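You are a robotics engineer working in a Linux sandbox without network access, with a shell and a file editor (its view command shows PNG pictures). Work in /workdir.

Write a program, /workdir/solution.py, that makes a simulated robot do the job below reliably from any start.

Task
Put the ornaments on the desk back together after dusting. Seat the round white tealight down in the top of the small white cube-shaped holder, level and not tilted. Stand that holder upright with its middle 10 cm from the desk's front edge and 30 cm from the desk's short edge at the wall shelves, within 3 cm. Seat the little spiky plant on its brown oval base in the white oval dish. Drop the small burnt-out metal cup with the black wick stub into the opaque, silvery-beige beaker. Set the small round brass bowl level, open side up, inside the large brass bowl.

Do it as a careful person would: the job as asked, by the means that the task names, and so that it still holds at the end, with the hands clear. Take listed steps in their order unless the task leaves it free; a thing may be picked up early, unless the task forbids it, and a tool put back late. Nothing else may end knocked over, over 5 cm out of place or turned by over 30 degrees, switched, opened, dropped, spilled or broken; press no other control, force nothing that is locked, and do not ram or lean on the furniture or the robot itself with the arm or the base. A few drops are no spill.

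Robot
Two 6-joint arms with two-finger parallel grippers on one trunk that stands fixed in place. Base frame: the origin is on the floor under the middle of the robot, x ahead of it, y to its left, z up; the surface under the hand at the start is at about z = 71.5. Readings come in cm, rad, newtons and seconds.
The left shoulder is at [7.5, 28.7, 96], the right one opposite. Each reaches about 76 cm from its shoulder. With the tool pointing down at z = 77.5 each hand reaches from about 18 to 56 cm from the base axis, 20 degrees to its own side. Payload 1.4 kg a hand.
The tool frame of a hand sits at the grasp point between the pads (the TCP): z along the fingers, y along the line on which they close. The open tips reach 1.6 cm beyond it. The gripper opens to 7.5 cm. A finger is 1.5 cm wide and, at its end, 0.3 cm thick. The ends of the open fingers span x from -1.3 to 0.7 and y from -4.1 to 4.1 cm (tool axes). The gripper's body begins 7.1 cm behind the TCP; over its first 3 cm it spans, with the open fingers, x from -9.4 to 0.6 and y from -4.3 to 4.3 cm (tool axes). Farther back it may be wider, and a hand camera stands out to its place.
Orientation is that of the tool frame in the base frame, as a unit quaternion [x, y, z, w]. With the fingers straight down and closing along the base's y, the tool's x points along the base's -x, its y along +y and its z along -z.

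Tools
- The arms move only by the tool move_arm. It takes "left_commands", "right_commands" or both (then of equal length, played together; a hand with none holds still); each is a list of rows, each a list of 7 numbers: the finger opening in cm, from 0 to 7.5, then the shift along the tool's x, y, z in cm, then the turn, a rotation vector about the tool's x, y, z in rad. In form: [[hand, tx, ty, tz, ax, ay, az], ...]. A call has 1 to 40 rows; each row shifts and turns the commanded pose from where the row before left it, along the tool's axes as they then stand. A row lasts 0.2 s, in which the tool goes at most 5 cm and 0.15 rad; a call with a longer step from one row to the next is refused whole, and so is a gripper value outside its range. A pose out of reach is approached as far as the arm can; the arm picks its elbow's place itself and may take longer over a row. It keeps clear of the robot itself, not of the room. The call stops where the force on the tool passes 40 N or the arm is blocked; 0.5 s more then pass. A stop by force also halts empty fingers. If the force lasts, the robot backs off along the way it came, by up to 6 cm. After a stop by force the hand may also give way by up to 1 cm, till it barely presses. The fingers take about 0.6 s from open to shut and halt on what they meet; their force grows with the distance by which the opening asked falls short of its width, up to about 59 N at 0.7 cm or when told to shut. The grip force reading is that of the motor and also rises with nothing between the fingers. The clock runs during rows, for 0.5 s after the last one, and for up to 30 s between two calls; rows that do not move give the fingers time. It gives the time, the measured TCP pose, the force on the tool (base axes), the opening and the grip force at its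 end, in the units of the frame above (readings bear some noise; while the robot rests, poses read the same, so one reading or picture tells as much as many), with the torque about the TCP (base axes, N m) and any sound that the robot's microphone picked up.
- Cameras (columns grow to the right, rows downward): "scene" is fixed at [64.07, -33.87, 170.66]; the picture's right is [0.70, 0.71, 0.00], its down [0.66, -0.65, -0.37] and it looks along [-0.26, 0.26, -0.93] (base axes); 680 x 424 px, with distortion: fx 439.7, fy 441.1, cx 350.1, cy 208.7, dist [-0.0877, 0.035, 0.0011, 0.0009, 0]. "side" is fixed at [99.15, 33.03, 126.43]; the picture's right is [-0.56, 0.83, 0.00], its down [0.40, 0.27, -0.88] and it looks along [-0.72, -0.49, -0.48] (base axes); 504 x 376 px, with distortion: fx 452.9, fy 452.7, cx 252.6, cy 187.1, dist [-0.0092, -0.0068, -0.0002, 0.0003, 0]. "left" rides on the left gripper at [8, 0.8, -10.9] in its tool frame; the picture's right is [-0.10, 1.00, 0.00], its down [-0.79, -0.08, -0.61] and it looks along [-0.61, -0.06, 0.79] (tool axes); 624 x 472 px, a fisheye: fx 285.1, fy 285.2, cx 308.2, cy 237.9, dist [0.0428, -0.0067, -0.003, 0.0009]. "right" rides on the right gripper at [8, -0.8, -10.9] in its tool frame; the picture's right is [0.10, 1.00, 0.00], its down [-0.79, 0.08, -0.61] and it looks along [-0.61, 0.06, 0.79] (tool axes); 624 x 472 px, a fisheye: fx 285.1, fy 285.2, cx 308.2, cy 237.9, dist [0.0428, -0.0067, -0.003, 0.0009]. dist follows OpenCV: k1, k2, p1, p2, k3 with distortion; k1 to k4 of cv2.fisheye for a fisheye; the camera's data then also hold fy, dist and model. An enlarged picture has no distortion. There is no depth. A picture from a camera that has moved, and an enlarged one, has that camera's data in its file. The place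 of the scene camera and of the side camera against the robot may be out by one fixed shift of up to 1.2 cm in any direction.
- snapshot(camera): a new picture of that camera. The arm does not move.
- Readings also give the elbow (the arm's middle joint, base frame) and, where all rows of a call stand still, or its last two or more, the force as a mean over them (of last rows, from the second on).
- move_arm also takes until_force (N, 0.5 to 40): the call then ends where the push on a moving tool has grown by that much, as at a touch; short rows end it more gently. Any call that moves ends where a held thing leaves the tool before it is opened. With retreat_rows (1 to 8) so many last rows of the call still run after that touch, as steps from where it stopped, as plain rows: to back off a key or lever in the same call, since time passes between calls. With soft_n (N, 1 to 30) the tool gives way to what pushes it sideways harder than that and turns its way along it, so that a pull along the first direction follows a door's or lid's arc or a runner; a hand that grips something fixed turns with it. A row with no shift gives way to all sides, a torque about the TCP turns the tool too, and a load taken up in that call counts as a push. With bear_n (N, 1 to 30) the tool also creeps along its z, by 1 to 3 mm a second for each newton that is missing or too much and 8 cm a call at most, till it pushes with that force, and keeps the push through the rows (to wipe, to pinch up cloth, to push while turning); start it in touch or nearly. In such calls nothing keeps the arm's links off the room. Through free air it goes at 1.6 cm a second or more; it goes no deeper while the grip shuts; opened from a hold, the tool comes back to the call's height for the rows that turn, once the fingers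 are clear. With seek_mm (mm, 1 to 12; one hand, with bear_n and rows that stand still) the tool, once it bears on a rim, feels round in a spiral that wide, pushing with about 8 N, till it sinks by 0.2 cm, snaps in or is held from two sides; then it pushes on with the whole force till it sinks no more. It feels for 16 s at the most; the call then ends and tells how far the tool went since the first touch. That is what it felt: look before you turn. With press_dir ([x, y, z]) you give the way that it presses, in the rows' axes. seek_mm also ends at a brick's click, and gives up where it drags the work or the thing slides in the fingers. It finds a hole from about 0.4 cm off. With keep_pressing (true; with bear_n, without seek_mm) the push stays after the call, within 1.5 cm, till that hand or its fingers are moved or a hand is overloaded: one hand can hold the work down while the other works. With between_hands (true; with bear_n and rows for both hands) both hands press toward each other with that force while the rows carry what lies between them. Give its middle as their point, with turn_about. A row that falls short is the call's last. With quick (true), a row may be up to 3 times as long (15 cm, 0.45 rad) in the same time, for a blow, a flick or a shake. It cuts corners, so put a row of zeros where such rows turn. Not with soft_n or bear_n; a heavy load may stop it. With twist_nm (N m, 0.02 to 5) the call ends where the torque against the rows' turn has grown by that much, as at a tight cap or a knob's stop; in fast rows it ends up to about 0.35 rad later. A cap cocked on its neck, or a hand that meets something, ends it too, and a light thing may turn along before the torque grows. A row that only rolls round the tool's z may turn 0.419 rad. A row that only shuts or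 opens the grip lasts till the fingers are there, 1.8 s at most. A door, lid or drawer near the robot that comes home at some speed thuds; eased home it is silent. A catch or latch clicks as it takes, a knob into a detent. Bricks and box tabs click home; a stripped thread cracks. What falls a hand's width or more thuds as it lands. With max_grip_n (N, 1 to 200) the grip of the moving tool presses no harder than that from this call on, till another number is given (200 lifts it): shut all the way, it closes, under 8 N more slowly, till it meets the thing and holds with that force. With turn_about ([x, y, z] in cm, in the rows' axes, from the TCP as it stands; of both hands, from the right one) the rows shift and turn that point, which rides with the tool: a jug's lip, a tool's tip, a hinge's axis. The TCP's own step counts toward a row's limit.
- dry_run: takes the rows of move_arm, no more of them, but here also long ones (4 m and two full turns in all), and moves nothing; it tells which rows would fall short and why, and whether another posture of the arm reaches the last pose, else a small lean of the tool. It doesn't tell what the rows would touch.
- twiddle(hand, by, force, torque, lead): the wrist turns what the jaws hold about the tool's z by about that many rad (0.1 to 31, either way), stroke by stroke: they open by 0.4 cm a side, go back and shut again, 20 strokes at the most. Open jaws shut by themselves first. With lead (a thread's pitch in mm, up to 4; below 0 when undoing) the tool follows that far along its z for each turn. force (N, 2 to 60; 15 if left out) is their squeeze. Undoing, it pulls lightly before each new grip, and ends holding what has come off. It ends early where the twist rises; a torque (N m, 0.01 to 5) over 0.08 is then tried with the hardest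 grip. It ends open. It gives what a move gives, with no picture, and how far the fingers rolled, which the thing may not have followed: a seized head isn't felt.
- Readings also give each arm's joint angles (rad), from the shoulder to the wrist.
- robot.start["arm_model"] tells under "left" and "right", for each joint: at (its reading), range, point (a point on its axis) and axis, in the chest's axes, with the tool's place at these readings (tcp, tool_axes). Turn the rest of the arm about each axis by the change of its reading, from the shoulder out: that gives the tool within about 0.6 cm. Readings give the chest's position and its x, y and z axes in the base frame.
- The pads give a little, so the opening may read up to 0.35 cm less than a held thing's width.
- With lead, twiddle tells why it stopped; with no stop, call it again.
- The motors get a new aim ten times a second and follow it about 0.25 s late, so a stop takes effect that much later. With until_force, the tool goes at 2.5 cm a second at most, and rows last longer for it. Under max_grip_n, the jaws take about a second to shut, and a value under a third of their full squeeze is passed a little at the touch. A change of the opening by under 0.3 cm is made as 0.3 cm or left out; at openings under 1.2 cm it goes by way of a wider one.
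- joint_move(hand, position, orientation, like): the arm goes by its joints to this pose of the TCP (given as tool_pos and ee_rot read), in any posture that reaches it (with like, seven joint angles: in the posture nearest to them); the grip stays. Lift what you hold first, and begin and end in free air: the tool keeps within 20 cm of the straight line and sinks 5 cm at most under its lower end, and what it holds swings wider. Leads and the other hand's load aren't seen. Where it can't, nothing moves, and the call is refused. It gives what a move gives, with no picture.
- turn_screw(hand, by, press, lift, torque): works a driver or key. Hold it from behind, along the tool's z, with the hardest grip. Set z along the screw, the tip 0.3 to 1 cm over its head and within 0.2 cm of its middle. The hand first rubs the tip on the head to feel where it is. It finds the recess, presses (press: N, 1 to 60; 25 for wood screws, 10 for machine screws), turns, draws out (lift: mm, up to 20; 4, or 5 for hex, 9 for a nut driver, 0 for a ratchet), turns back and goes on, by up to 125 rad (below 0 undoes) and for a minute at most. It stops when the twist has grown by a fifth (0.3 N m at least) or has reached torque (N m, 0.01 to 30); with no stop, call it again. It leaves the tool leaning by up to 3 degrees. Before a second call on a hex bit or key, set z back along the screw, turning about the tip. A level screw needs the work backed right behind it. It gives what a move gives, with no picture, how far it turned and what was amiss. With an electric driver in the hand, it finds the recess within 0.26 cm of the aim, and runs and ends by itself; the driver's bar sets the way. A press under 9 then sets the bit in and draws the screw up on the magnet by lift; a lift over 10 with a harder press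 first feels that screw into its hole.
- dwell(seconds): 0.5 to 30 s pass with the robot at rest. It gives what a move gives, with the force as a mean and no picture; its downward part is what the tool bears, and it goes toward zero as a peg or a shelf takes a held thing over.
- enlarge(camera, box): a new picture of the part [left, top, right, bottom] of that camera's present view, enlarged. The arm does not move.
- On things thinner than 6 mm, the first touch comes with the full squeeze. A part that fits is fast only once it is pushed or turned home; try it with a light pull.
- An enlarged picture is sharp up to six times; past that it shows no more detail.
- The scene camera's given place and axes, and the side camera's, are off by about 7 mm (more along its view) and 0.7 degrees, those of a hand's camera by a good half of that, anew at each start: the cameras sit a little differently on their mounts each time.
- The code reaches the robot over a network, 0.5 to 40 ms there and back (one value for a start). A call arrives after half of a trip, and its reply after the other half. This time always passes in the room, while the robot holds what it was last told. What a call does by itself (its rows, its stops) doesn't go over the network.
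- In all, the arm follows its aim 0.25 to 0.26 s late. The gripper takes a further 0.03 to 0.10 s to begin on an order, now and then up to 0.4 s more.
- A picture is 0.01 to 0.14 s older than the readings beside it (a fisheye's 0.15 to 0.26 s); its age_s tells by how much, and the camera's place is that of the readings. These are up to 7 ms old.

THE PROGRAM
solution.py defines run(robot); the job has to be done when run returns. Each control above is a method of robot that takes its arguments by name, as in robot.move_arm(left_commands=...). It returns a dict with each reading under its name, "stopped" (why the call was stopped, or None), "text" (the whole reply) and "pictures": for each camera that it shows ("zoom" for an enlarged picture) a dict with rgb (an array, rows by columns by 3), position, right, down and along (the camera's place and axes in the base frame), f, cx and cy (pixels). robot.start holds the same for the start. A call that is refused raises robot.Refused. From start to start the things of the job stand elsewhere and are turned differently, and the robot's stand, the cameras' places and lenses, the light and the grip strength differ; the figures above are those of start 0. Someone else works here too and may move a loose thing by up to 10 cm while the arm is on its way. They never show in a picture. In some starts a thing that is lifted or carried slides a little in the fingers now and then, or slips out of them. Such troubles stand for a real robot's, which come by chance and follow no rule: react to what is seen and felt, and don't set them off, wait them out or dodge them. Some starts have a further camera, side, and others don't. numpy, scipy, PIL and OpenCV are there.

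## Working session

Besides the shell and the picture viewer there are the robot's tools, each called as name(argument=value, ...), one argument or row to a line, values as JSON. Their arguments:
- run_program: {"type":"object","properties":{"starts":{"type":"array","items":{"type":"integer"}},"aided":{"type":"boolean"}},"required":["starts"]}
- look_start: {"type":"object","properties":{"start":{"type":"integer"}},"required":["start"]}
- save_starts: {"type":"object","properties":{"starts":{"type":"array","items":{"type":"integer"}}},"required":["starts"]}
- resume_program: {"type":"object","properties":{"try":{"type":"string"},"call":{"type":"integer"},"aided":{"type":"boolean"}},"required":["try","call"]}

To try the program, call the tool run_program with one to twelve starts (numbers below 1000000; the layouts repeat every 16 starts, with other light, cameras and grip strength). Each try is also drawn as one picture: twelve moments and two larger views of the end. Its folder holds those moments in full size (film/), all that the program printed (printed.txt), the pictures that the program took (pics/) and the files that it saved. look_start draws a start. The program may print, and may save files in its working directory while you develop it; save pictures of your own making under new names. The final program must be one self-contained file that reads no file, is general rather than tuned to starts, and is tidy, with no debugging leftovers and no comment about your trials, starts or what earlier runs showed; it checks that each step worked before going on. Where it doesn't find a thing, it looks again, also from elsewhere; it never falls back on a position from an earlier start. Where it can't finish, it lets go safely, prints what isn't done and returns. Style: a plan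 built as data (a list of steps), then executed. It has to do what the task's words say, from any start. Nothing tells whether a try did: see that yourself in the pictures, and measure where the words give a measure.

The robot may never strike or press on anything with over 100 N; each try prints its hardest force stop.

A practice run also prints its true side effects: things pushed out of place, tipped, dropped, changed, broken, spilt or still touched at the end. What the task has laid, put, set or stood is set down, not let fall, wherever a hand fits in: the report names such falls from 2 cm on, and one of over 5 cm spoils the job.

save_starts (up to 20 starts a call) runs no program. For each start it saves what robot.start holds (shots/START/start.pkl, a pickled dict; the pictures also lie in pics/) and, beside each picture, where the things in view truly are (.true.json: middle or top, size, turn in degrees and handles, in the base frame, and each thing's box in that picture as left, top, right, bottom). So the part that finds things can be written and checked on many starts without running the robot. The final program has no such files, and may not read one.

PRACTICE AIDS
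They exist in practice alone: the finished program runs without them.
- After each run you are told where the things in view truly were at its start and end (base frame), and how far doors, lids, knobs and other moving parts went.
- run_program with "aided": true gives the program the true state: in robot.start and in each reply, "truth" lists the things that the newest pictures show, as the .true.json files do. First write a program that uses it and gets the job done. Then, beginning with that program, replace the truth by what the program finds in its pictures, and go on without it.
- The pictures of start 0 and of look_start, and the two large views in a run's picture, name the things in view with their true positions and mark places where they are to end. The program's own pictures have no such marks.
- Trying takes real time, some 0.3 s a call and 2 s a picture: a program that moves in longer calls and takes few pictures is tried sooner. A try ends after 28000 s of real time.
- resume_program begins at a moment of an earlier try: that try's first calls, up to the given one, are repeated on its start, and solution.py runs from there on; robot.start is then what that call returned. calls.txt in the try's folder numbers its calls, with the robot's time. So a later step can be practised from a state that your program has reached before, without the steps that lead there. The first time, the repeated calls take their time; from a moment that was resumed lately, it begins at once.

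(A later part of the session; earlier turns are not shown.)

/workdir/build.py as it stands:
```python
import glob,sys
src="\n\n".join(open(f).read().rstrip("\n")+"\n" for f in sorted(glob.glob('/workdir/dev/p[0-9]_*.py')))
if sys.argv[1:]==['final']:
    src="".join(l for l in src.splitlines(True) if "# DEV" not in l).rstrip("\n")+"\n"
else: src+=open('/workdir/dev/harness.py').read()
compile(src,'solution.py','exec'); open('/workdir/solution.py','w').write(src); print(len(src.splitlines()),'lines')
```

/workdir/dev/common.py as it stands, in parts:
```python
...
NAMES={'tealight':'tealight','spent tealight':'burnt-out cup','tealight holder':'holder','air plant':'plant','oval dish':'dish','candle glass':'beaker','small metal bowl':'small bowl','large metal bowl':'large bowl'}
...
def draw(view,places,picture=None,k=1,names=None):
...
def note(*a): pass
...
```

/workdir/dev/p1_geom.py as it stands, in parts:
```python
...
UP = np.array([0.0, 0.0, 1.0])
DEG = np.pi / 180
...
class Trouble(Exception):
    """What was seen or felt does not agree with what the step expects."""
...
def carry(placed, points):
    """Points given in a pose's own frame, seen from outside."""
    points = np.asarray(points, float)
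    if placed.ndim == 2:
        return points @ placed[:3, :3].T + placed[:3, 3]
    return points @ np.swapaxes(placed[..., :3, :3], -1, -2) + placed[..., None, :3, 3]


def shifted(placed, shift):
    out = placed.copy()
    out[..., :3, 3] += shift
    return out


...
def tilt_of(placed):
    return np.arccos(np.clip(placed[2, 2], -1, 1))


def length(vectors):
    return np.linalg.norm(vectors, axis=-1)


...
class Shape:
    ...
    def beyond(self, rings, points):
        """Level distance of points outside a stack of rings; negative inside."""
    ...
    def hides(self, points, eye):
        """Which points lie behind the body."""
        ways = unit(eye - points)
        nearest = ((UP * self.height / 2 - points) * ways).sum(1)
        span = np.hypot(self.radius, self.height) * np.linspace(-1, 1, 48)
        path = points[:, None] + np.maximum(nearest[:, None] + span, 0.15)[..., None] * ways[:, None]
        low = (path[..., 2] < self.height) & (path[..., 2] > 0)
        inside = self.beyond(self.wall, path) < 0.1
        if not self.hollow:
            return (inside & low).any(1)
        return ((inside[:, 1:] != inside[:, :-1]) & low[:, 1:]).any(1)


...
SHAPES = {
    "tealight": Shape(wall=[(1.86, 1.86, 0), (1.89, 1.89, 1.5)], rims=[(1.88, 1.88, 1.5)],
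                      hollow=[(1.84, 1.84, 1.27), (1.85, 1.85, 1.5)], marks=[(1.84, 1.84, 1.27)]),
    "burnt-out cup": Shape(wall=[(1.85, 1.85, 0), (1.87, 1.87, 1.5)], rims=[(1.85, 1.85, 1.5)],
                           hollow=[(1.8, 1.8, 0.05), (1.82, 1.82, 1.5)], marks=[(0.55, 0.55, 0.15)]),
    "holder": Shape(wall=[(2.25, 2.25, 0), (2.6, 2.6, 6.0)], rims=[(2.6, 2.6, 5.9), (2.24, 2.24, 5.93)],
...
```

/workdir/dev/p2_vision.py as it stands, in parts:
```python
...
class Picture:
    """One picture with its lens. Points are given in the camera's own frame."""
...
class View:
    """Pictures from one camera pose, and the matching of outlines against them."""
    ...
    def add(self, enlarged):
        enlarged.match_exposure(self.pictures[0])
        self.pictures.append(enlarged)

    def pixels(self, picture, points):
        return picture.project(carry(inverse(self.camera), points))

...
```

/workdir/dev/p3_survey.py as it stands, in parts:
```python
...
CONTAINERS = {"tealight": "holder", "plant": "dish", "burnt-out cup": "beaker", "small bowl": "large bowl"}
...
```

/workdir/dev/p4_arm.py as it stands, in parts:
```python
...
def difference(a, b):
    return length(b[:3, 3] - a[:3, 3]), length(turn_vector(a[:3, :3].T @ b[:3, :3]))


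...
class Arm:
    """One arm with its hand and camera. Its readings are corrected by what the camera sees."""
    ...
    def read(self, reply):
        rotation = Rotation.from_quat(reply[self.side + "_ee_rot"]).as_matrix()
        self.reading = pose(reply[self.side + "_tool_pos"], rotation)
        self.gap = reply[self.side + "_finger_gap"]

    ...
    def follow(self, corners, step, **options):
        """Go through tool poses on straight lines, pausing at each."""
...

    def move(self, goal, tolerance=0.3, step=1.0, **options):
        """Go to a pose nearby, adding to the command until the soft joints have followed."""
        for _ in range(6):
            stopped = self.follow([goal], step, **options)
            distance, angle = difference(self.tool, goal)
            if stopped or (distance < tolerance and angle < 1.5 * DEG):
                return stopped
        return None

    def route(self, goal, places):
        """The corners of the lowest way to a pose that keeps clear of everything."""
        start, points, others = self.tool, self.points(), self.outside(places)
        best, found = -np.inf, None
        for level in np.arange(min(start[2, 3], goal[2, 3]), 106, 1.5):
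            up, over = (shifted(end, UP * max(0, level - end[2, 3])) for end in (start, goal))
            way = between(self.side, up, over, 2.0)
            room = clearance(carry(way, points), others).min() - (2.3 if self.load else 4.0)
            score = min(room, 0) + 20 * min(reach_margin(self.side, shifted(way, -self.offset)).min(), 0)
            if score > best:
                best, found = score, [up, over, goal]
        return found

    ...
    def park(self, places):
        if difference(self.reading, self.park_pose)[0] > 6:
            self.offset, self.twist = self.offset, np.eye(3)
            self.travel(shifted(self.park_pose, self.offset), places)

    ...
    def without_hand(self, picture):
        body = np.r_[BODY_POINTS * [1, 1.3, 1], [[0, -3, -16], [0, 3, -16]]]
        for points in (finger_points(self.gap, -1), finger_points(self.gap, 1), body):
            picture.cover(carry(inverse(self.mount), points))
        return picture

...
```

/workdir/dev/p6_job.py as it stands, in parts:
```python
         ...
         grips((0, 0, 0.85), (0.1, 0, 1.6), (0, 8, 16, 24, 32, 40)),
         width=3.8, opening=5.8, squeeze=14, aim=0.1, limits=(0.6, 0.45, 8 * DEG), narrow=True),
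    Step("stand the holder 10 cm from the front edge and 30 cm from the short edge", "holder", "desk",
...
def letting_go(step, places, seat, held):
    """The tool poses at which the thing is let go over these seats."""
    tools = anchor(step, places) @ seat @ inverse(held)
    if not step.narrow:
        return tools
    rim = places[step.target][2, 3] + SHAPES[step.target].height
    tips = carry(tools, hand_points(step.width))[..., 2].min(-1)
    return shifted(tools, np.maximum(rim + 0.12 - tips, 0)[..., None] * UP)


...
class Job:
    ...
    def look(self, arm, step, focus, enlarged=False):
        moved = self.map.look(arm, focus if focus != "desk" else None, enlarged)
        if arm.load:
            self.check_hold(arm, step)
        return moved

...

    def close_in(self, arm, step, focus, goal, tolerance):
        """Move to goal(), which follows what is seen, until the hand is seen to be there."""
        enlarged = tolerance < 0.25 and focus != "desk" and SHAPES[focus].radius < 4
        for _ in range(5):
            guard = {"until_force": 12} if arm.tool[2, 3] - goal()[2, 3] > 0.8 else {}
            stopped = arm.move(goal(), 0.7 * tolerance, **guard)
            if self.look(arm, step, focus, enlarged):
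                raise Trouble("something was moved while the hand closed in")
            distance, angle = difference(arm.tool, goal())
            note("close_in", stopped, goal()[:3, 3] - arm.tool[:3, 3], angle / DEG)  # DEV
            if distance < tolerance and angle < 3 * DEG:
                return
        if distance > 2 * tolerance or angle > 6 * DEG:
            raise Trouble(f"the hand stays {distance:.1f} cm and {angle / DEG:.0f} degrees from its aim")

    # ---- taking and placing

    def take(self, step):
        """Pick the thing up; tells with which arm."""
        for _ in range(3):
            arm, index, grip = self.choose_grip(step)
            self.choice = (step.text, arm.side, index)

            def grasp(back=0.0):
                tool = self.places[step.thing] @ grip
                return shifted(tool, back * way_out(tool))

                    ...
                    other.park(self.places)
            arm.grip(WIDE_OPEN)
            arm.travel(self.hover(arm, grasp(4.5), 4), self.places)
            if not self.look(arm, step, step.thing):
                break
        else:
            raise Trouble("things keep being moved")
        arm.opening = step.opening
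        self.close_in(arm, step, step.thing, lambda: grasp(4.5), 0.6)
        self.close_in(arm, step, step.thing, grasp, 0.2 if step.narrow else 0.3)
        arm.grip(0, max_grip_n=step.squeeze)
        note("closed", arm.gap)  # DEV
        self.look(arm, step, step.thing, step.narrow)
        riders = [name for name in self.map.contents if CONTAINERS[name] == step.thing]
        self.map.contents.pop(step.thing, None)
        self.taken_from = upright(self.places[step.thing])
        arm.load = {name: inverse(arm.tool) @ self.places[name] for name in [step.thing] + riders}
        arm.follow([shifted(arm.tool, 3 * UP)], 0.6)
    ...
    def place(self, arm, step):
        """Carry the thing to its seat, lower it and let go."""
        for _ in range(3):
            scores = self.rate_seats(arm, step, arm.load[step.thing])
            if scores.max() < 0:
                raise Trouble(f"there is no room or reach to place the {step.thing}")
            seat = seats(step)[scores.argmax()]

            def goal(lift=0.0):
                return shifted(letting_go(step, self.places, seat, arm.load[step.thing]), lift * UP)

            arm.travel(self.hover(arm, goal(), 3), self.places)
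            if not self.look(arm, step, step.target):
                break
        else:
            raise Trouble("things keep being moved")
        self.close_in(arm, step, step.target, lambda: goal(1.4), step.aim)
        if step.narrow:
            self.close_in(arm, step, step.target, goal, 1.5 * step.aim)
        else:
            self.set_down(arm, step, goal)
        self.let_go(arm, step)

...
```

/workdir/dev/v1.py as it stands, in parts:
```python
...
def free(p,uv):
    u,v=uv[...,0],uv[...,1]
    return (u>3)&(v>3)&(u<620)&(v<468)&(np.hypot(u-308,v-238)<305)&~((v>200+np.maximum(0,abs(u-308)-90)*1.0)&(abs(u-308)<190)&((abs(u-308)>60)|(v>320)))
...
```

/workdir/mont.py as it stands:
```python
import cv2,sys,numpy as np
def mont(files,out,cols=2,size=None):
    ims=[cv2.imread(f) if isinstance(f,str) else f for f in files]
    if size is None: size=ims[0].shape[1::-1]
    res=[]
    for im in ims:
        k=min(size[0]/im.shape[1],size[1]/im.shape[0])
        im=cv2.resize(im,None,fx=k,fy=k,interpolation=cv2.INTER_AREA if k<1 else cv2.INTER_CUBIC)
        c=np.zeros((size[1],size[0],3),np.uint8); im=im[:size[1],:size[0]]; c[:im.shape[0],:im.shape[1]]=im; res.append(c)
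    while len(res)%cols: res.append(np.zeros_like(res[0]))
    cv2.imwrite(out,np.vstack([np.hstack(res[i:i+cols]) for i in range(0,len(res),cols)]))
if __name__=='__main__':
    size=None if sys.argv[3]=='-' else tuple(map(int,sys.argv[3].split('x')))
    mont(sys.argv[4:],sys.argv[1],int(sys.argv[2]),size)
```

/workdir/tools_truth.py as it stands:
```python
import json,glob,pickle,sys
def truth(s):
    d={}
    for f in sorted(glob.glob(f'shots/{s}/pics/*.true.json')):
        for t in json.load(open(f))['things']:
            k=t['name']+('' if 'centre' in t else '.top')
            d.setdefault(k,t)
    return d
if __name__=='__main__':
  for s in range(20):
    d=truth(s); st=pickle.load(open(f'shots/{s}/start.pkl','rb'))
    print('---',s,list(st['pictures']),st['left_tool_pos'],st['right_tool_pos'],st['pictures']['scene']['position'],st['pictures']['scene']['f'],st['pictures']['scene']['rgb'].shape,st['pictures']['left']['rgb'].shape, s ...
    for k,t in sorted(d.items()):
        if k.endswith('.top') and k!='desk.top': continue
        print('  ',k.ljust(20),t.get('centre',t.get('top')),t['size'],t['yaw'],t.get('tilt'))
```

```bash
cd /workdir; grep -v survey runs/007_start3/log.txt | cut -c1-170 | head -95; tail -1 runs/007_start3/log.txt
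```

```text
   m1 l n=17 g=7.5 d=[-6.37 37.76 -2.04] pos=[17.96, 51.93, 102.04] F=[-1.3, -3.1, -1.6] gap=7.5 gf=0.1  
   m2 r n=18 g=7.5 d=[-12.56 -39.21   0.79] pos=[17.88, -51.83, 101.98] F=[-2.0, 3.1, -2.8] gap=7.5 gf=0.1  
#9 8s grip right 0 9.11
   m10 r n=1 g=7.5 d=[0. 0. 0.] pos=[17.88, -51.86, 102.0] F=[-1.3, 2.8, -2.2] gap=7.5 gf=0.0  
   m11 r n=36 g=7.5 d=[-24.99  20.18  19.46] pos=[31.63, 4.33, 83.31] F=[-1.1, -2.1, 1.7] gap=7.5 gf=0.1  
#12 22s locate [0.64 0.72] {desk:0.73 dish:0.89 holde:0.87 plant:0.49 burnt:0.82 teali:0.70}
#12 22s drift [-0.66 -0.23 -0.17] [0.66 1.22 2.79] tool [30.97  4.1  83.14]
   m13 r n=6 g=5.8 d=[ 0.06 -0.41  4.7 ] pos=[31.73, 4.46, 78.22] F=[-2.1, -1.4, 1.5] gap=5.79 gf=0.0  
   m14 r n=2 g=5.8 d=[-0.02 -0.27 -0.4 ] pos=[31.87, 4.62, 78.38] F=[-2.0, -2.7, -0.1] gap=5.79 gf=0.0  
#15 26s locate [0.71 0.71] {desk:0.86 dish:0.91 holde:0.79 plant:0.39 burnt:0.85 teali:0.72}
#15 26s drift [-0.68 -0.3  -0.29] [0.41 0.96 2.84] tool [31.19  4.32 78.09]
#15 26s close_in None [0.02 0.16 0.36] 0.28
   m16 r n=6 g=5.8 d=[-0.09 -0.14  4.14] pos=[32.15, 5.17, 74.73] F=[-0.9, 0.3, 1.9] gap=5.79 gf=0.2  
   m17 r n=2 g=5.8 d=[0.03 0.47 0.49] pos=[31.93, 4.79, 74.21] F=[-0.7, 0.5, 1.2] gap=5.79 gf=0.0  
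#18 30s locate [0.57 0.58] {holde:0.80 plant:0.27 burnt:0.81 teali:0.59}
#18 30s find_near plant 0.31 [35.87 19.96 71.5 ] yaw 146 tilt 0.0
#19 30s drift [-0.71 -0.25 -0.29] [0.15 0.44 3.1 ] tool [31.22  4.54 73.92]
#19 30s close_in None [-0.04  0.01  0.03] 0.80
   m20 r n=1 g=0.0 d=[0. 0. 0.] pos=[31.87, 4.7, 74.14] F=[-0.7, -1.4, 0.5] gap=3.69 gf=14.4  
#20 33s closed 3.69
#21 33s locate [0.54 0.52 0.57] {holde:0.79 plant:0.37 burnt:0.72 teali:0.48}
#22 33s drift [-0.67 -0.18 -0.31] [ 0.08 -0.01  3.15] tool [31.2   4.52 73.83]
   m23 r n=7 g=0.0 d=[ 0.06 -0.02 -3.  ] pos=[31.57, 4.13, 75.87] F=[1.5, 0.4, -1.8] gap=3.69 gf=14.5  
#24 35s locate [0.66 0.66] {desk:0.75 holde:0.78 plant:0.44 burnt:0.79}
#24 35s load tealight 0.63 0.66 [ 0.2  -0.    1.97] yaw -37 tilt 179.7
#24 35s drift [-0.75 -0.32 -0.47] [0.33 0.68 2.91] tool [30.82  3.81 75.4 ]
   m25 r n=40 g=0.0 d=[ 1.44 -5.73 -6.85] pos=[36.72, -4.86, 83.06] F=[3.6, 3.0, -1.6] gap=3.69 gf=14.0  
   m26 r n=1 g=0.0 d=[0. 0. 0.] pos=[36.72, -4.87, 83.06] F=[4.0, 3.1, -0.7] gap=3.69 gf=14.1  
#27 45s locate [0.65 0.65] {desk:0.84 small:0.69 dish:0.70 beake:0.69 holde:0.53 burnt:0.63}
#27 45s load tealight 0.77 0.66 [ 0.33 -0.03  1.73] yaw -37 tilt 178.9
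#27 45s drift [-0.99 -0.27  0.05] [1.11 0.49 3.14] tool [35.73 -5.14 83.11]
   m28 r n=4 g=0.0 d=[-0.74  0.61  2.46] pos=[37.43, -5.22, 81.36] F=[-3.2, -1.8, 0.1] gap=3.69 gf=13.2  
   m29 r n=2 g=0.0 d=[-0.05  0.21  0.75] pos=[37.81, -5.24, 80.59] F=[-3.3, -1.4, 0.9] gap=3.69 gf=14.4  
   m30 r n=2 g=0.0 d=[ 0.16 -0.11 -0.02] pos=[37.79, -5.19, 80.59] F=[-1.2, -0.3, -0.1] gap=3.69 gf=13.2  
   m31 r n=2 g=0.0 d=[ 0.1  -0.12 -0.02] pos=[37.75, -5.14, 80.59] F=[1.6, 1.5, 0.9] gap=3.69 gf=14.5  
   m32 r n=2 g=0.0 d=[ 0.04 -0.11 -0.02] pos=[37.68, -5.21, 80.6] F=[-0.9, -0.7, 0.3] gap=3.69 gf=13.6  
#33 51s locate [0.68 0.69] {small:0.78 dish:0.67 beake:0.69 holde:0.56 burnt:0.73}
#34 51s load tealight 0.79 0.65 [ 0.35 -0.    1.68] yaw -37 tilt 178.0
#34 51s drift [-0.82 -0.36  0.  ] [1.08 0.28 3.17] tool [36.86 -5.57 80.6 ]
#34 51s close_in None [-0.22  0.12  0.1 ] 2.48
   m35 r n=2 g=0.0 d=[ 0.22 -0.13 -0.1 ] pos=[37.18, -5.38, 79.88] F=[3.5, 1.9, -1.2] gap=3.69 gf=14.3  
   m36 r n=2 g=0.0 d=[ 0.09  0.39 -0.82] pos=[37.65, -5.02, 80.87] F=[2.1, 0.8, -0.9] gap=3.69 gf=14.2  
   m37 r n=2 g=0.0 d=[ 0.04 -0.2   0.17] pos=[37.36, -5.17, 80.79] F=[0.2, -1.8, -0.2] gap=3.69 gf=14.5  
   m38 r n=2 g=0.0 d=[0.02 0.13 0.1 ] pos=[37.44, -5.0, 80.79] F=[-1.2, -1.2, -0.9] gap=3.69 gf=13.9  
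   m39 r n=2 g=0.0 d=[-0.08 -0.03  0.09] pos=[37.44, -4.99, 80.81] F=[0.2, 0.6, -0.5] gap=3.69 gf=13.6  
   m40 r n=2 g=0.0 d=[-0.09 -0.04  0.11] pos=[37.4, -5.11, 80.81] F=[-3.1, -1.2, -1.4] gap=3.69 gf=13.5  
#41 56s locate [0.67 0.67] {small:0.78 dish:0.69 beake:0.70 holde:0.55 burnt:0.66}
#42 56s load tealight 0.82 0.65 [ 0.36 -0.    1.68] yaw -37 tilt 177.9
#42 56s drift [-0.8  -0.33  0.09] [1.05 0.6  3.24] tool [36.6  -5.44 80.9 ]
#42 56s close_in None [ 0.04  0.03 -0.19] 0.74
   m43 r n=2 g=0.0 d=[0.   0.05 0.2 ] pos=[37.47, -5.02, 80.8] F=[-1.4, -0.8, 1.1] gap=3.69 gf=15.0  
   m44 r n=2 g=0.0 d=[-0.04 -0.06  0.18] pos=[37.64, -4.96, 80.72] F=[3.8, 1.7, 0.0] gap=3.69 gf=13.8  
   m45 r n=2 g=0.0 d=[-0.01 -0.24  0.1 ] pos=[37.65, -5.03, 80.7] F=[0.1, 0.6, 0.4] gap=3.69 gf=13.7  
   m46 r n=2 g=0.0 d=[ 0.06 -0.21  0.08] pos=[37.42, -5.12, 80.63] F=[-1.0, -0.3, 1.0] gap=3.69 gf=13.8  
#47 60s locate [0.68 0.68] {small:0.77 dish:0.69 beake:0.71 holde:0.57 burnt:0.68}
#48 60s load tealight 0.81 0.65 [ 0.36 -0.    1.67] yaw -37 tilt 177.9
#48 60s drift [-0.83 -0.46  0.1 ] [1.43 0.45 3.27] tool [36.59 -5.58 80.73]
#48 60s close_in None [ 0.06  0.08 -0.03] 1.42
   m49 r n=3 g=0.0 d=[0.06 0.04 1.43] pos=[37.43, -5.1, 79.38] F=[0.0, -0.9, 1.3] gap=3.69 gf=14.3  
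   m50 r n=2 g=0.0 d=[0.02 0.07 0.18] pos=[37.28, -5.17, 79.1] F=[-3.9, -2.9, 1.2] gap=3.69 gf=13.7  
   m51 r n=2 g=0.0 d=[-0.    0.24 -0.1 ] pos=[37.51, -5.16, 79.11] F=[0.3, -0.6, -0.1] gap=3.69 gf=13.6  
   m52 r n=2 g=0.0 d=[ 0.11  0.04 -0.09] pos=[37.58, -4.96, 79.13] F=[0.5, -0.6, 0.9] gap=3.69 gf=14.0  
   m53 r n=2 g=0.0 d=[-0.02 -0.13 -0.08] pos=[37.52, -5.02, 79.05] F=[2.5, 1.0, 0.1] gap=3.69 gf=13.8  
   m54 r n=2 g=0.0 d=[-0.   -0.04 -0.15] pos=[37.53, -5.03, 79.05] F=[3.5, 1.6, 0.6] gap=3.69 gf=14.3  
#55 67s locate [0.74 0.75] {desk:0.81 small:0.82 dish:0.60 beake:0.71 holde:0.66 burnt:0.82}
#56 67s load tealight 0.84 0.64 [ 0.36 -0.    1.67] yaw -37 tilt 178.1
#56 67s drift [-0.77 -0.46  0.1 ] [1.29 0.92 3.08] tool [36.76 -5.49 79.15]
#56 67s close_in None [-0.09  0.02  0.14] 0.27
   m57 r n=2 g=0.0 d=[ 0.06 -0.06 -0.14] pos=[37.51, -5.0, 79.08] F=[3.4, 2.6, -2.1] gap=3.69 gf=14.1  
   m58 r n=2 g=0.0 d=[ 0.03 -0.06 -0.11] pos=[37.39, -5.0, 79.06] F=[4.4, 1.2, -0.4] gap=3.69 gf=13.6  
   m59 r n=2 g=0.0 d=[-0.04  0.04 -0.13] pos=[37.27, -5.04, 79.07] F=[2.0, 0.2, -1.1] gap=3.69 gf=13.8  
   m60 r n=2 g=0.0 d=[-0.07  0.16 -0.12] pos=[37.39, -5.0, 79.21] F=[4.1, 2.4, -1.6] gap=3.69 gf=13.8  
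#61 71s locate [0.74 0.74] {desk:0.85 small:0.88 dish:0.60 beake:0.71 holde:0.66 burnt:0.77}
#62 71s load tealight 0.83 0.65 [ 0.36 -0.    1.66] yaw -37 tilt 178.0
#62 71s drift [-0.83 -0.46  0.05] [0.87 0.8  3.22] tool [36.56 -5.46 79.26]
#62 71s close_in None [0.07 0.01 0.04] 0.51
   m63 r n=1 g=5.0 d=[0. 0. 0.] pos=[37.43, -4.99, 79.2] F=[1.8, 1.7, -1.4] gap=5.0 gf=0.0  
   m64 r n=9 g=5.0 d=[-0.15  0.06 -5.5 ] pos=[37.04, -5.21, 84.33] F=[-0.3, 0.8, -2.4] gap=5.0 gf=0.0  
   m65 r n=1 g=7.5 d=[0. 0. 0.] pos=[37.07, -5.19, 84.43] F=[1.0, -0.2, -1.5] gap=7.49 gf=0.0  
#66 75s locate [0.72 0.72] {small:0.77 dish:0.71 beake:0.72 holde:0.71 burnt:0.68}
#67 75s drift [-0.77 -0.28 -0.06] [0.68 0.53 2.61] tool [36.3  -5.47 84.37]
#67 75s inspect 0.86 1.00 [0.19 0.16 0.05]
   m68 r n=21 g=7.5 d=[-32.17 -39.1  -17.35] pos=[17.9, -51.54, 102.21] F=[-1.3, 4.2, -3.5] gap=7.49 gf=0.1  
#75 80s grip left 1 8.56
   m76 l n=1 g=7.5 d=[0. 0. 0.] pos=[17.97, 52.08, 102.11] F=[0.7, -1.3, -0.4] gap=7.5 gf=0.0  
   m77 l n=30 g=7.5 d=[-21.58 -35.88  20.66] pos=[36.33, -5.01, 85.54] F=[-2.6, 3.2, -0.1] gap=7.5 gf=0.1  
#78 93s locate [0.64 0.78] {large:0.75 small:0.88 beake:0.74 holde:0.76 burnt:0.75}
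#78 93s drift [-0.45  0.38 -0.18] [0.91 1.62 1.63] tool [35.88 -4.63 85.36]
   m79 l n=6 g=7.2 d=[0.48 0.33 4.45] pos=[36.72, -5.51, 81.48] F=[-0.6, 0.7, 1.3] gap=7.2 gf=0.1  
   m80 l n=2 g=7.2 d=[ 0.24 -0.16  0.37] pos=[36.52, -5.36, 81.02] F=[0.2, 0.7, 1.4] gap=7.2 gf=0.1  
#81 96s locate [0.75 0.75] {large:0.83 small:0.82 beake:0.77 holde:0.63 burnt:0.69}
#81 96s drift [-0.43  0.45 -0.22] [0.88 1.53 1.76] tool [36.09 -4.91 80.8 ]
#81 96s close_in None [ 0.06 -0.08  0.09] 0.56
   m82 l n=6 g=7.2 d=[0.7  0.08 4.35] pos=[36.65, -5.54, 76.51] F=[0.7, 1.0, 1.2] gap=7.2 gf=0.0  
#83 99s locate [0.78 0.78] {large:0.84 beake:0.80 holde:0.66}
#231 281s real 505.73 cpu 47.82
```

```bash
cd /workdir; cat > dev/an.py <<'EOF'
from common import *
HALF={'tealight':.85,'burnt-out cup':.75,'holder':3.0,'small bowl':2.67,'large bowl':3.75,'beaker':4.75,'dish':2.75,'plant':5.75}
def load(run): return pickle.load(open(f'/workdir/runs/{run}/kept.pkl','rb'))
def tru(k): return {NAMES[t['name']]:np.r_[t['centre'][:2],t['foot_top_z'][0],t['tilt'],t['yaw']] for t in k['truth'] or [] if t['name'] in NAMES and 'centre' in t}
def view_of(run,k,mask=True):
    files=sorted(glob.glob(f'/workdir/runs/{run}/pics/*.png')); files=[f for f in files if not os.path.basename(f).startswith('000')]
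    pics=[]
    for d in k['pics']:
        p=Picture({**d,'rgb':cv2.imread(files[d['index']-1])[...,::-1].copy()})
        if k['arm'] and mask:
            a=Arm.__new__(Arm); a.gap=k['arm']['gap']; a.mount=k['arm']['mount']; a.without_hand(p)
        pics.append(p)
    v=View(pics[:1],k['camera'].copy())
    for p in pics[1:]: v.add(p)
    return v
def crop(v,places,point,i=-1,half=150,size=520,names=None):
    p=v.pictures[i]; k=size/(2*half); u=(v.pixels(p,point)*k).astype(int); h=size//2; H,W=(np.array(p.free.shape)*k).astype(int); u=np.clip(u,[0,0],[W,H])
    return cv2.copyMakeBorder(draw(v,places,p,k,names),h,h,h,h,0)[u[1]:u[1]+size,u[0]:u[0]+size]
if __name__=='__main__':
    run=sys.argv[1]; K=load(run); T0=tru(K[0]); off=np.mean([K[0]['places'][n][:2,3]-T0[n][:2] for n in T0 if n in K[0]['places']],0)
    for k in K:
        a=k['arm']
        if a and a['load']:
            n=list(a['load'])[0]; T=tru(k); e=a['tool']@a['load'][n]; c=CONTAINERS.get(n)
            if n not in T: continue
            o=k['places'][c][:2,3]-T[c][:2] if c in T else off
            print(k['n'],n[:6],'err',np.r_[e[:2,3]-o,e[2,3]]-T[n][:3],'tilt',round(tilt_of(e)/DEG,1),T[n][3],'held',a['load'][n][:3,3],'read-true z',round(a['reading'][2,3]-T[n][2],2),len(k['pics']))
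EOF
ls runs/007_start3/pics | sed -n '9,14p'; python dev/an.py 007_start3; cat > dev/t13.py <<'EOF'
from an import *
run=sys.argv[1]; K={k['n']:k for k in load(run)}; name=sys.argv[2]; ims=[]
for n in sys.argv[3:]:
    k=K[int(n)]; v=view_of(run,k); pl=dict(k['places'])
    for m,h in (k['arm']['load'] if k['arm'] else {}).items(): pl[m]=k['arm']['tool']@h
    ims.append(crop(v,pl,pl[name][:3,3]+UP,half=(300 if len(v.pictures)>1 else 100) if SHAPES[name].radius<4 else 230))
mont(ims,'pics/a.png',3)
EOF
python dev/t13.py 007_start3 tealight 19 22 24 34 62 67
```

```text
004_scene.json
004_scene.png
005_zoom.json
005_zoom.png
006_zoom.json
006_zoom.png
24 tealig err [-0.08 -0.17  0.34] tilt 1.8 2.0 held [ 0.2  -0.    1.97] read-true z 2.77 1
27 tealig err [-0.1   0.15  0.48] tilt 2.3 1.0 held [ 0.33 -0.03  1.73] read-true z 2.16 1
34 tealig err [-0.14  0.14  0.51] tilt 2.4 1.0 held [ 0.35 -0.    1.68] read-true z 2.2 2
42 tealig err [-0.16  0.08  0.62] tilt 0.4 2.0 held [ 0.36 -0.    1.68] read-true z 2.21 2
48 tealig err [-0.15  0.14  0.65] tilt 0.4 2.0 held [ 0.36 -0.    1.67] read-true z 2.23 2
56 tealig err [-0.12  0.18  0.68] tilt 0.3 2.0 held [ 0.36 -0.    1.67] read-true z 2.25 2
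62 tealig err [-0.17  0.18  0.69] tilt 0.4 3.0 held [ 0.36 -0.    1.66] read-true z 2.31 2
87 holder err [ 0.05 -0.21 -0.03] tilt 1.4 2.0 held [0.12 0.07 4.63] read-true z 5.09 1
89 holder err [-0.15  0.11  0.18] tilt 1.9 0.0 held [0.17 0.08 4.38] read-true z 4.59 1
92 holder err [-0.02  0.27  0.42] tilt 0.7 2.0 held [0.23 0.09 4.3 ] read-true z 4.69 1
95 holder err [-0.01  0.3   0.46] tilt 0.3 2.0 held [0.24 0.08 4.28] read-true z 4.78 1
97 holder err [-0.02  0.23  0.37] tilt 0.2 2.0 held [0.2  0.08 4.31] read-true z 4.69 1
99 holder err [-0.01  0.2   0.35] tilt 0.5 2.0 held [0.2  0.08 4.3 ] read-true z 4.62 1
101 holder err [0.02 0.21 0.36] tilt 1.2 1.0 held [0.14 0.09 4.26] read-true z 4.49 1
124 plant err [-0.09 -0.06  0.13] tilt 2.8 1.0 held [-0.63 -0.05  4.61] read-true z 4.62 1
126 plant err [0.34 0.01 0.15] tilt 1.2 2.0 held [-0.56 -0.05  4.59] read-true z 4.61 1
128 plant err [-0.08 -0.22  0.14] tilt 0.7 2.0 held [-0.51 -0.04  4.54] read-true z 4.51 1
133 plant err [-0.06 -0.19  0.27] tilt 0.3 2.0 held [-0.49 -0.04  4.48] read-true z 4.6 1
135 plant err [ 0.12 -0.13  0.38] tilt 1.0 3.0 held [-0.49 -0.04  4.48] read-true z 4.67 1
137 plant err [ 0.02 -0.18  0.41] tilt 1.0 3.0 held [-0.44 -0.02  4.47] read-true z 4.64 1
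172 burnt- err [ 0.03 -0.13 -0.04] tilt 0.5 0.0 held [0.33 0.   2.27] read-true z 1.96 1
174 burnt- err [ 0.18  0.11 -0.09] tilt 0.8 1.0 held [0.39 0.02 2.18] read-true z 2.13 1
177 burnt- err [ 0.15  0.09 -0.09] tilt 0.4 1.0 held [0.4  0.03 2.16] read-true z 2.11 1
179 burnt- err [0.15 0.06 0.04] tilt 0.5 0.0 held [0.43 0.02 2.11] read-true z 2.12 1
205 small  err [-0.05  0.13  0.78] tilt 4.0 4.0 held [ 1.2  -4.44  7.74] read-true z 6.63 1
207 small  err [-0.29  0.01  0.46] tilt 0.8 1.0 held [ 1.29 -4.25  7.58] read-true z 5.57 1
212 small  err [-0.24  0.08  0.16] tilt 1.3 1.0 held [ 1.17 -4.35  7.63] read-true z 5.49 1
217 small  err [0.04 0.12 0.18] tilt 0.6 1.0 held [ 1.09 -4.46  7.8 ] read-true z 5.49 1
219 small  err [0.21 0.24 0.02] tilt 1.4 1.0 held [ 0.96 -4.53  7.99] read-true z 5.38 1
```

View /workdir/pics/a.png

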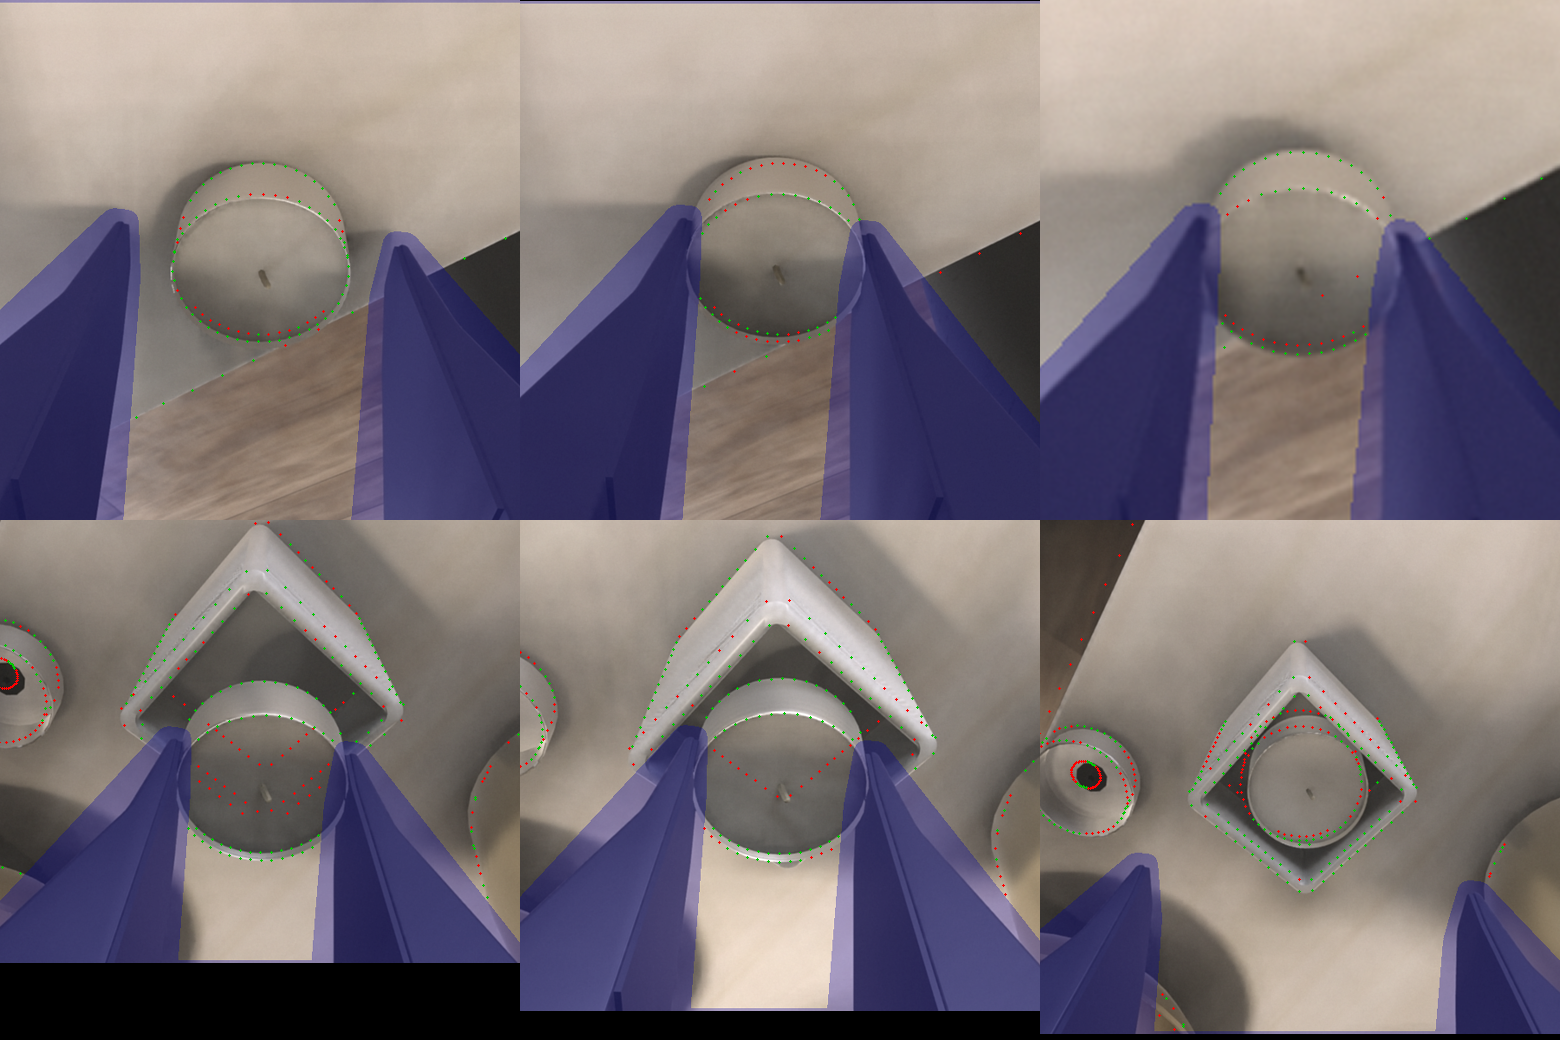

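```bash
cd /workdir; python - <<'EOF'
p=open('/workdir/dev/p1_geom.py').read()
p=p.replace('''        low = (path[..., 2] < self.height) & (path[..., 2] > 0)
        inside = self.beyond(self.wall, path) < 0.1
''','''        low = path[..., 2] < self.height
        inside = (self.beyond(self.wall, path) < 0.1) & (path[..., 2] > 0)
''')
open('/workdir/dev/p1_geom.py','w').write(p)
p=open('/workdir/dev/p4_arm.py').read()
a=p.index('    def move(self'); b=p.index('    def route(self')
p=p[:a]+'''    def error(self, goal):
        """The shift that the load's foot, or else the TCP, lacks to a tool pose, and the angle."""
        point = next(iter(self.load.values()), np.eye(4))[:3, 3]
        return carry(goal, point) - carry(self.tool, point), difference(self.tool, goal)[1]

    def is_at(self, goal, level, height, angle=3.5 * DEG):
        shift, off = self.error(goal)
        return length(shift[:2]) < level and abs(shift[2]) < height and off < angle

    def move(self, goal, level, height, stride=3.0):
        """Go to a pose nearby, adding to the command until the soft joints have followed.

        The hand goes down by at most stride at a time, so that it is set right on the way.
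        """
        for _ in range(6 + int(length(self.error(goal)[0]) / stride)):
            if self.is_at(goal, level, height, 2.5 * DEG):
                break
            shift, angle = self.error(goal)
            left = shift * max(0, 1 - stride / max(-shift[2], 1e-6))
            aim = shifted(goal, -left) if angle > 2 * DEG else shifted(self.tool, shift - left)
            guard = {"until_force": 12} if shift[2] < -0.3 else {}
            stopped = self.follow([aim], 1.0, **guard)
            if stopped:
                return stopped
        return None

'''+p[b:]
p=p.replace("self.offset, self.twist = self.offset, np.eye(3)","self.twist = np.eye(3)")
open('/workdir/dev/p4_arm.py','w').write(p)
p=open('/workdir/dev/p6_job.py').read()
a=p.index('    def close_in(self'); b=p.index('    # ---- taking and placing')
p=p[:a]+'''    def close_in(self, arm, step, focus, goal, level, height, stride=3.0):
        """Move to goal(), which follows what is seen, until the hand is seen to be there."""
        enlarged = min(level, height) < 0.25 and focus != "desk" and SHAPES[focus].radius < 4
        for _ in range(5):
            stopped = arm.move(goal(), 0.7 * level, 0.7 * height, stride)
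            if self.look(arm, step, focus, enlarged):
                raise Trouble("something was moved while the hand closed in")
            note("close_in", stopped, arm.error(goal())[0], arm.error(goal())[1] / DEG)  # DEV
            if arm.is_at(goal(), level, height):
                return
        if not arm.is_at(goal(), 2 * level, 2 * height, 6 * DEG):
            raise Trouble(f"the hand stays {length(arm.error(goal())[0]):.1f} cm from its aim")

'''+p[b:]
p=p.replace("lambda: grasp(4.5), 0.6)","lambda: grasp(4.0), 0.6, 1.0, 9.0)").replace("grasp, 0.2 if step.narrow else 0.3)","grasp, 0.3, 0.2 if step.narrow else 0.3)")
p=p.replace("lambda: goal(1.4), step.aim)","lambda: goal(1.6), step.aim, 0.5)").replace("goal, 1.5 * step.aim)","goal, 1.5 * step.aim, 0.15, 0.5)").replace("aim=0.1,","aim=0.13,")
p=p.replace("(rim + 0.12 - tips","(rim + 0.15 - tips")
open('/workdir/dev/p6_job.py','w').write(p)
EOF
python build.py
```

```text
1475 lines
```

run_program(
  starts=[1,5,8,12],
  aided=true,
)

```text
start 1: the program ran to its end; ended at 0 s after 1 calls; force stops 0; side effects: none; picture: runs/008_start1/film.png
truly, at the start (base frame, cm): tealight middle [59.3, -3.3, 72.3], turned -123.0 degrees; tealight holder top [37.7, -1.6, 75.3], turned 68.0 degrees; tealight holder middle [37.7, -1.6, 74.5], turned 68.0 degrees; desk top [76.5, -40.0, 71.5], turned -90.0 degrees; air plant middle [39.0, 22.5, 77.2], turned -160.0 degrees; white dish top [54.8, 21.9, 72.1], turned 71.0 degrees; spent tealight middle [42.6, -11.4, 72.3], turned 75.0 degrees; candle glass middle [55.7, -12.1, 76.2], turned 172.0 degrees; small metal bowl middle [39.7, -27.5, 74.2], turned -180.0 degrees; metal bowl top [63.0, -29.0, 71.9], turned -90.0 degrees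; oval dish middle [54.8, 21.9, 74.3], turned 71.0 degrees; large metal bowl middle [63.0, -29.0, 75.2], turned -90.0 degrees
truly, at the end (base frame, cm): tealight middle [59.3, -3.3, 72.3], turned -123.0 degrees; tealight holder top [37.7, -1.6, 75.3], turned 68.0 degrees; tealight holder middle [37.7, -1.6, 74.5], turned 68.0 degrees; desk top [76.5, -40.0, 71.5], turned -90.0 degrees; air plant middle [39.0, 22.5, 77.2], turned -160.0 degrees; white dish top [54.8, 21.9, 72.1], turned 71.0 degrees; spent tealight middle [42.6, -11.4, 72.3], turned 75.0 degrees; candle glass middle [55.7, -12.1, 76.2], turned 172.0 degrees; small metal bowl middle [39.7, -27.5, 74.2], turned -180.0 degrees; metal bowl top [63.0, -29.0, 71.9], turned -90.0 degrees; oval dish middle [54.8, 21.9, 74.3], turned 71.0 degrees; large metal bowl middle [63.0, -29.0, 75.2], turned -90.0 degrees
ommands": commands}, **options)
  File "solution.py", line 1460, in call
    r = getattr(s._r, name)(**k); _STATE["n"] += 1; _STATE["t"] = r.get("t", _STATE["t"])
           ~~~~~~~~~~~~^^
Refused: 7.51 is not a number from 0 to 7.5

start 5: the program ran to its end; ended at 233 s after 195 calls; force stops 0; side effects: none; picture: runs/008_start5/film.png
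truly, at the start (base frame, cm): tealight middle [46.3, 10.5, 72.3], turned 78.0 degrees; tealight holder top [33.5, -1.5, 75.3], turned -16.0 degrees; tealight holder middle [33.5, -1.5, 74.5], turned -16.0 degrees; desk top [66.5, -35.0, 71.5], turned -90.0 degrees; air plant middle [32.0, 30.0, 77.2], turned 105.0 degrees; white dish top [44.4, 25.0, 72.1], turned -80.0 degrees; spent tealight middle [31.8, -9.5, 72.3], turned -116.0 degrees; candle glass middle [44.6, -2.1, 76.2], turned -37.0 degrees; small metal bowl middle [33.5, -30.5, 74.2], turned 89.0 degrees; metal bowl top [53.0, -24.0, 71.9], turned -90.0 degrees; oval dish middle [44.4, 25.0, 74.3], turned -80.0 degrees; large metal bowl middle [53.0, -24.0, 75.2], turned -90.0 degrees; massage ball middle [61.0, 7.0, 75.2], turned -90.0 degrees; massage ball middle [61.0, -1.0, 75.2], turned -90.0 degrees; dumbbell middle [64.0, 20.0, 74.1], turned 5.0 degrees; ball tray middle [61.0, 3.0, 73.0], turned -90.0 degrees
truly, at the end (base frame, cm): tealight middle [43.4, 4.2, 72.3], turned 91.0 degrees; tealight holder top [34.0, 9.9, 75.3], turned -45.0 degrees; tealight holder middle [34.0, 9.9, 74.5], turned -45.0 degrees; desk top [66.5, -35.0, 71.5], turned -90.0 degrees; air plant middle [44.4, 24.7, 77.8], turned 100.0 degrees; spent tealight middle [44.6, -2.2, 73.1], turned -70.0 degrees; candle glass middle [44.6, -2.1, 76.2], turned -37.0 degrees; small metal bowl middle [54.0, -24.8, 74.6], turned 121.0 degrees; metal bowl top [52.9, -23.9, 71.9], turned -91.0 degrees; timer dial middle [35.4, -76.6, 75.9], turned to 0.0 degrees (shut 0.0, open 270.0); stretch timer middle [35.0, -80.0, 73.3], turned -90.0 degrees
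truly, parts that move: timer dial turns from 0 (shut) to 270 (open) degrees: 0 at the start, 0 to 0 on the way, 0 at the end
tealight the left arm stopped on its way (stopped in row 11 (left hand): the held thing left the tool; the commanded pose is now the measured one)
small bowl the small bowl does not come down
[False, True, True, True, False]

start 8: the program ran to its end; ended at 223 s after 185 calls; force stops 0; side effects: none; picture: runs/008_start8/film.png
truly, at the start (base frame, cm): tealight middle [56.2, 16.5, 72.3], turned -69.0 degrees; tealight holder top [43.9, 3.5, 75.3], turned -22.0 degrees; tealight holder middle [43.9, 3.5, 74.5], turned -22.0 degrees; desk top [76.5, -30.0, 71.5], turned -90.0 degrees; air plant middle [38.9, 29.3, 77.2], turned -1.0 degrees; white dish top [51.7, 31.5, 72.1], turned -95.0 degrees; spent tealight middle [38.3, -7.7, 72.3], turned -14.0 degrees; candle glass middle [55.4, -0.3, 76.2], turned 33.0 degrees; small metal bowl middle [40.1, -24.3, 74.2], turned -87.0 degrees; metal bowl top [61.4, -19.2, 71.9], turned -174.0 degrees; oval dish middle [51.7, 31.5, 74.3], turned -95.0 degrees
truly, at the end (base frame, cm): tealight middle [43.7, 15.2, 76.1], turned -17.0 degrees; tealight holder top [43.8, 15.0, 75.3], turned 29.0 degrees; tealight holder middle [43.8, 15.0, 74.5], turned 29.0 degrees; desk top [76.5, -30.0, 71.5], turned -90.0 degrees; air plant middle [38.9, 29.3, 77.2], turned -1.0 degrees; white dish top [51.7, 31.5, 72.1], turned -95.0 degrees; spent tealight middle [55.3, -0.4, 73.1], turned 29.0 degrees; candle glass middle [55.4, -0.3, 76.2], turned 33.0 degrees; small metal bowl middle [39.1, -24.5, 74.2], turned -94.0 degrees; metal bowl top [61.4, -19.2, 71.9], turned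 -174.0 degrees; timer dial middle [45.4, -71.6, 75.9], turned to 0.0 degrees (shut 0.0, open 270.0)
truly, parts that move: timer dial turns from 0 (shut) to 270 (open) degrees: 0 at the start, 0 to 0 on the way, 0 at the end
plant the plant is not where it was
small bowl there is no room or reach to place the small bowl
[True, True, False, True, False]

start 12: the program ran to its end; ended at 250 s after 190 calls; force stops 0; side effects: none; picture: runs/008_start12/film.png
truly, at the start (base frame, cm): tealight middle [36.4, 7.8, 72.3], turned -77.0 degrees; tealight holder top [39.5, -7.9, 75.3], turned 143.0 degrees; tealight holder middle [39.5, -7.9, 74.5], turned 143.0 degrees; desk top [71.5, -40.0, 71.5], turned -90.0 degrees; air plant middle [34.8, 19.1, 77.2], turned -78.0 degrees; white dish top [51.3, 23.1, 72.1], turned 97.0 degrees; spent tealight middle [30.9, -15.6, 72.3], turned 164.0 degrees; candle glass middle [52.5, -2.9, 76.2], turned 87.0 degrees; small metal bowl middle [37.5, -29.0, 74.2], turned -90.0 degrees; metal bowl top [58.0, -29.0, 71.9], turned -90.0 degrees; large metal bowl middle [58.0, -29.0, 75.2], turned -90.0 degrees; oval dish middle [51.3, 23.1, 74.3], turned 97.0 degrees
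truly, at the end (base frame, cm): tealight middle [38.8, 5.7, 76.1], turned 146.0 degrees; tealight holder top [39.0, 5.6, 75.3], turned -165.0 degrees; tealight holder middle [39.0, 5.6, 74.5], turned -165.0 degrees; desk top [71.5, -40.0, 71.5], turned -90.0 degrees; air plant middle [51.0, 23.4, 77.8], turned -85.0 degrees; spent tealight middle [52.4, -2.9, 73.1], turned -123.0 degrees; candle glass middle [52.5, -2.9, 76.2], turned 87.0 degrees; small metal bowl middle [58.6, -28.8, 74.6], turned -44.0 degrees; metal bowl top [58.0, -29.0, 71.9], turned -90.0 degrees
truly, parts that move: timer dial turns from 0 (shut) to 270 (open) degrees: 0 at the start, 0 to 0 on the way, 0 at the end
[True, True, True, True, True]
```

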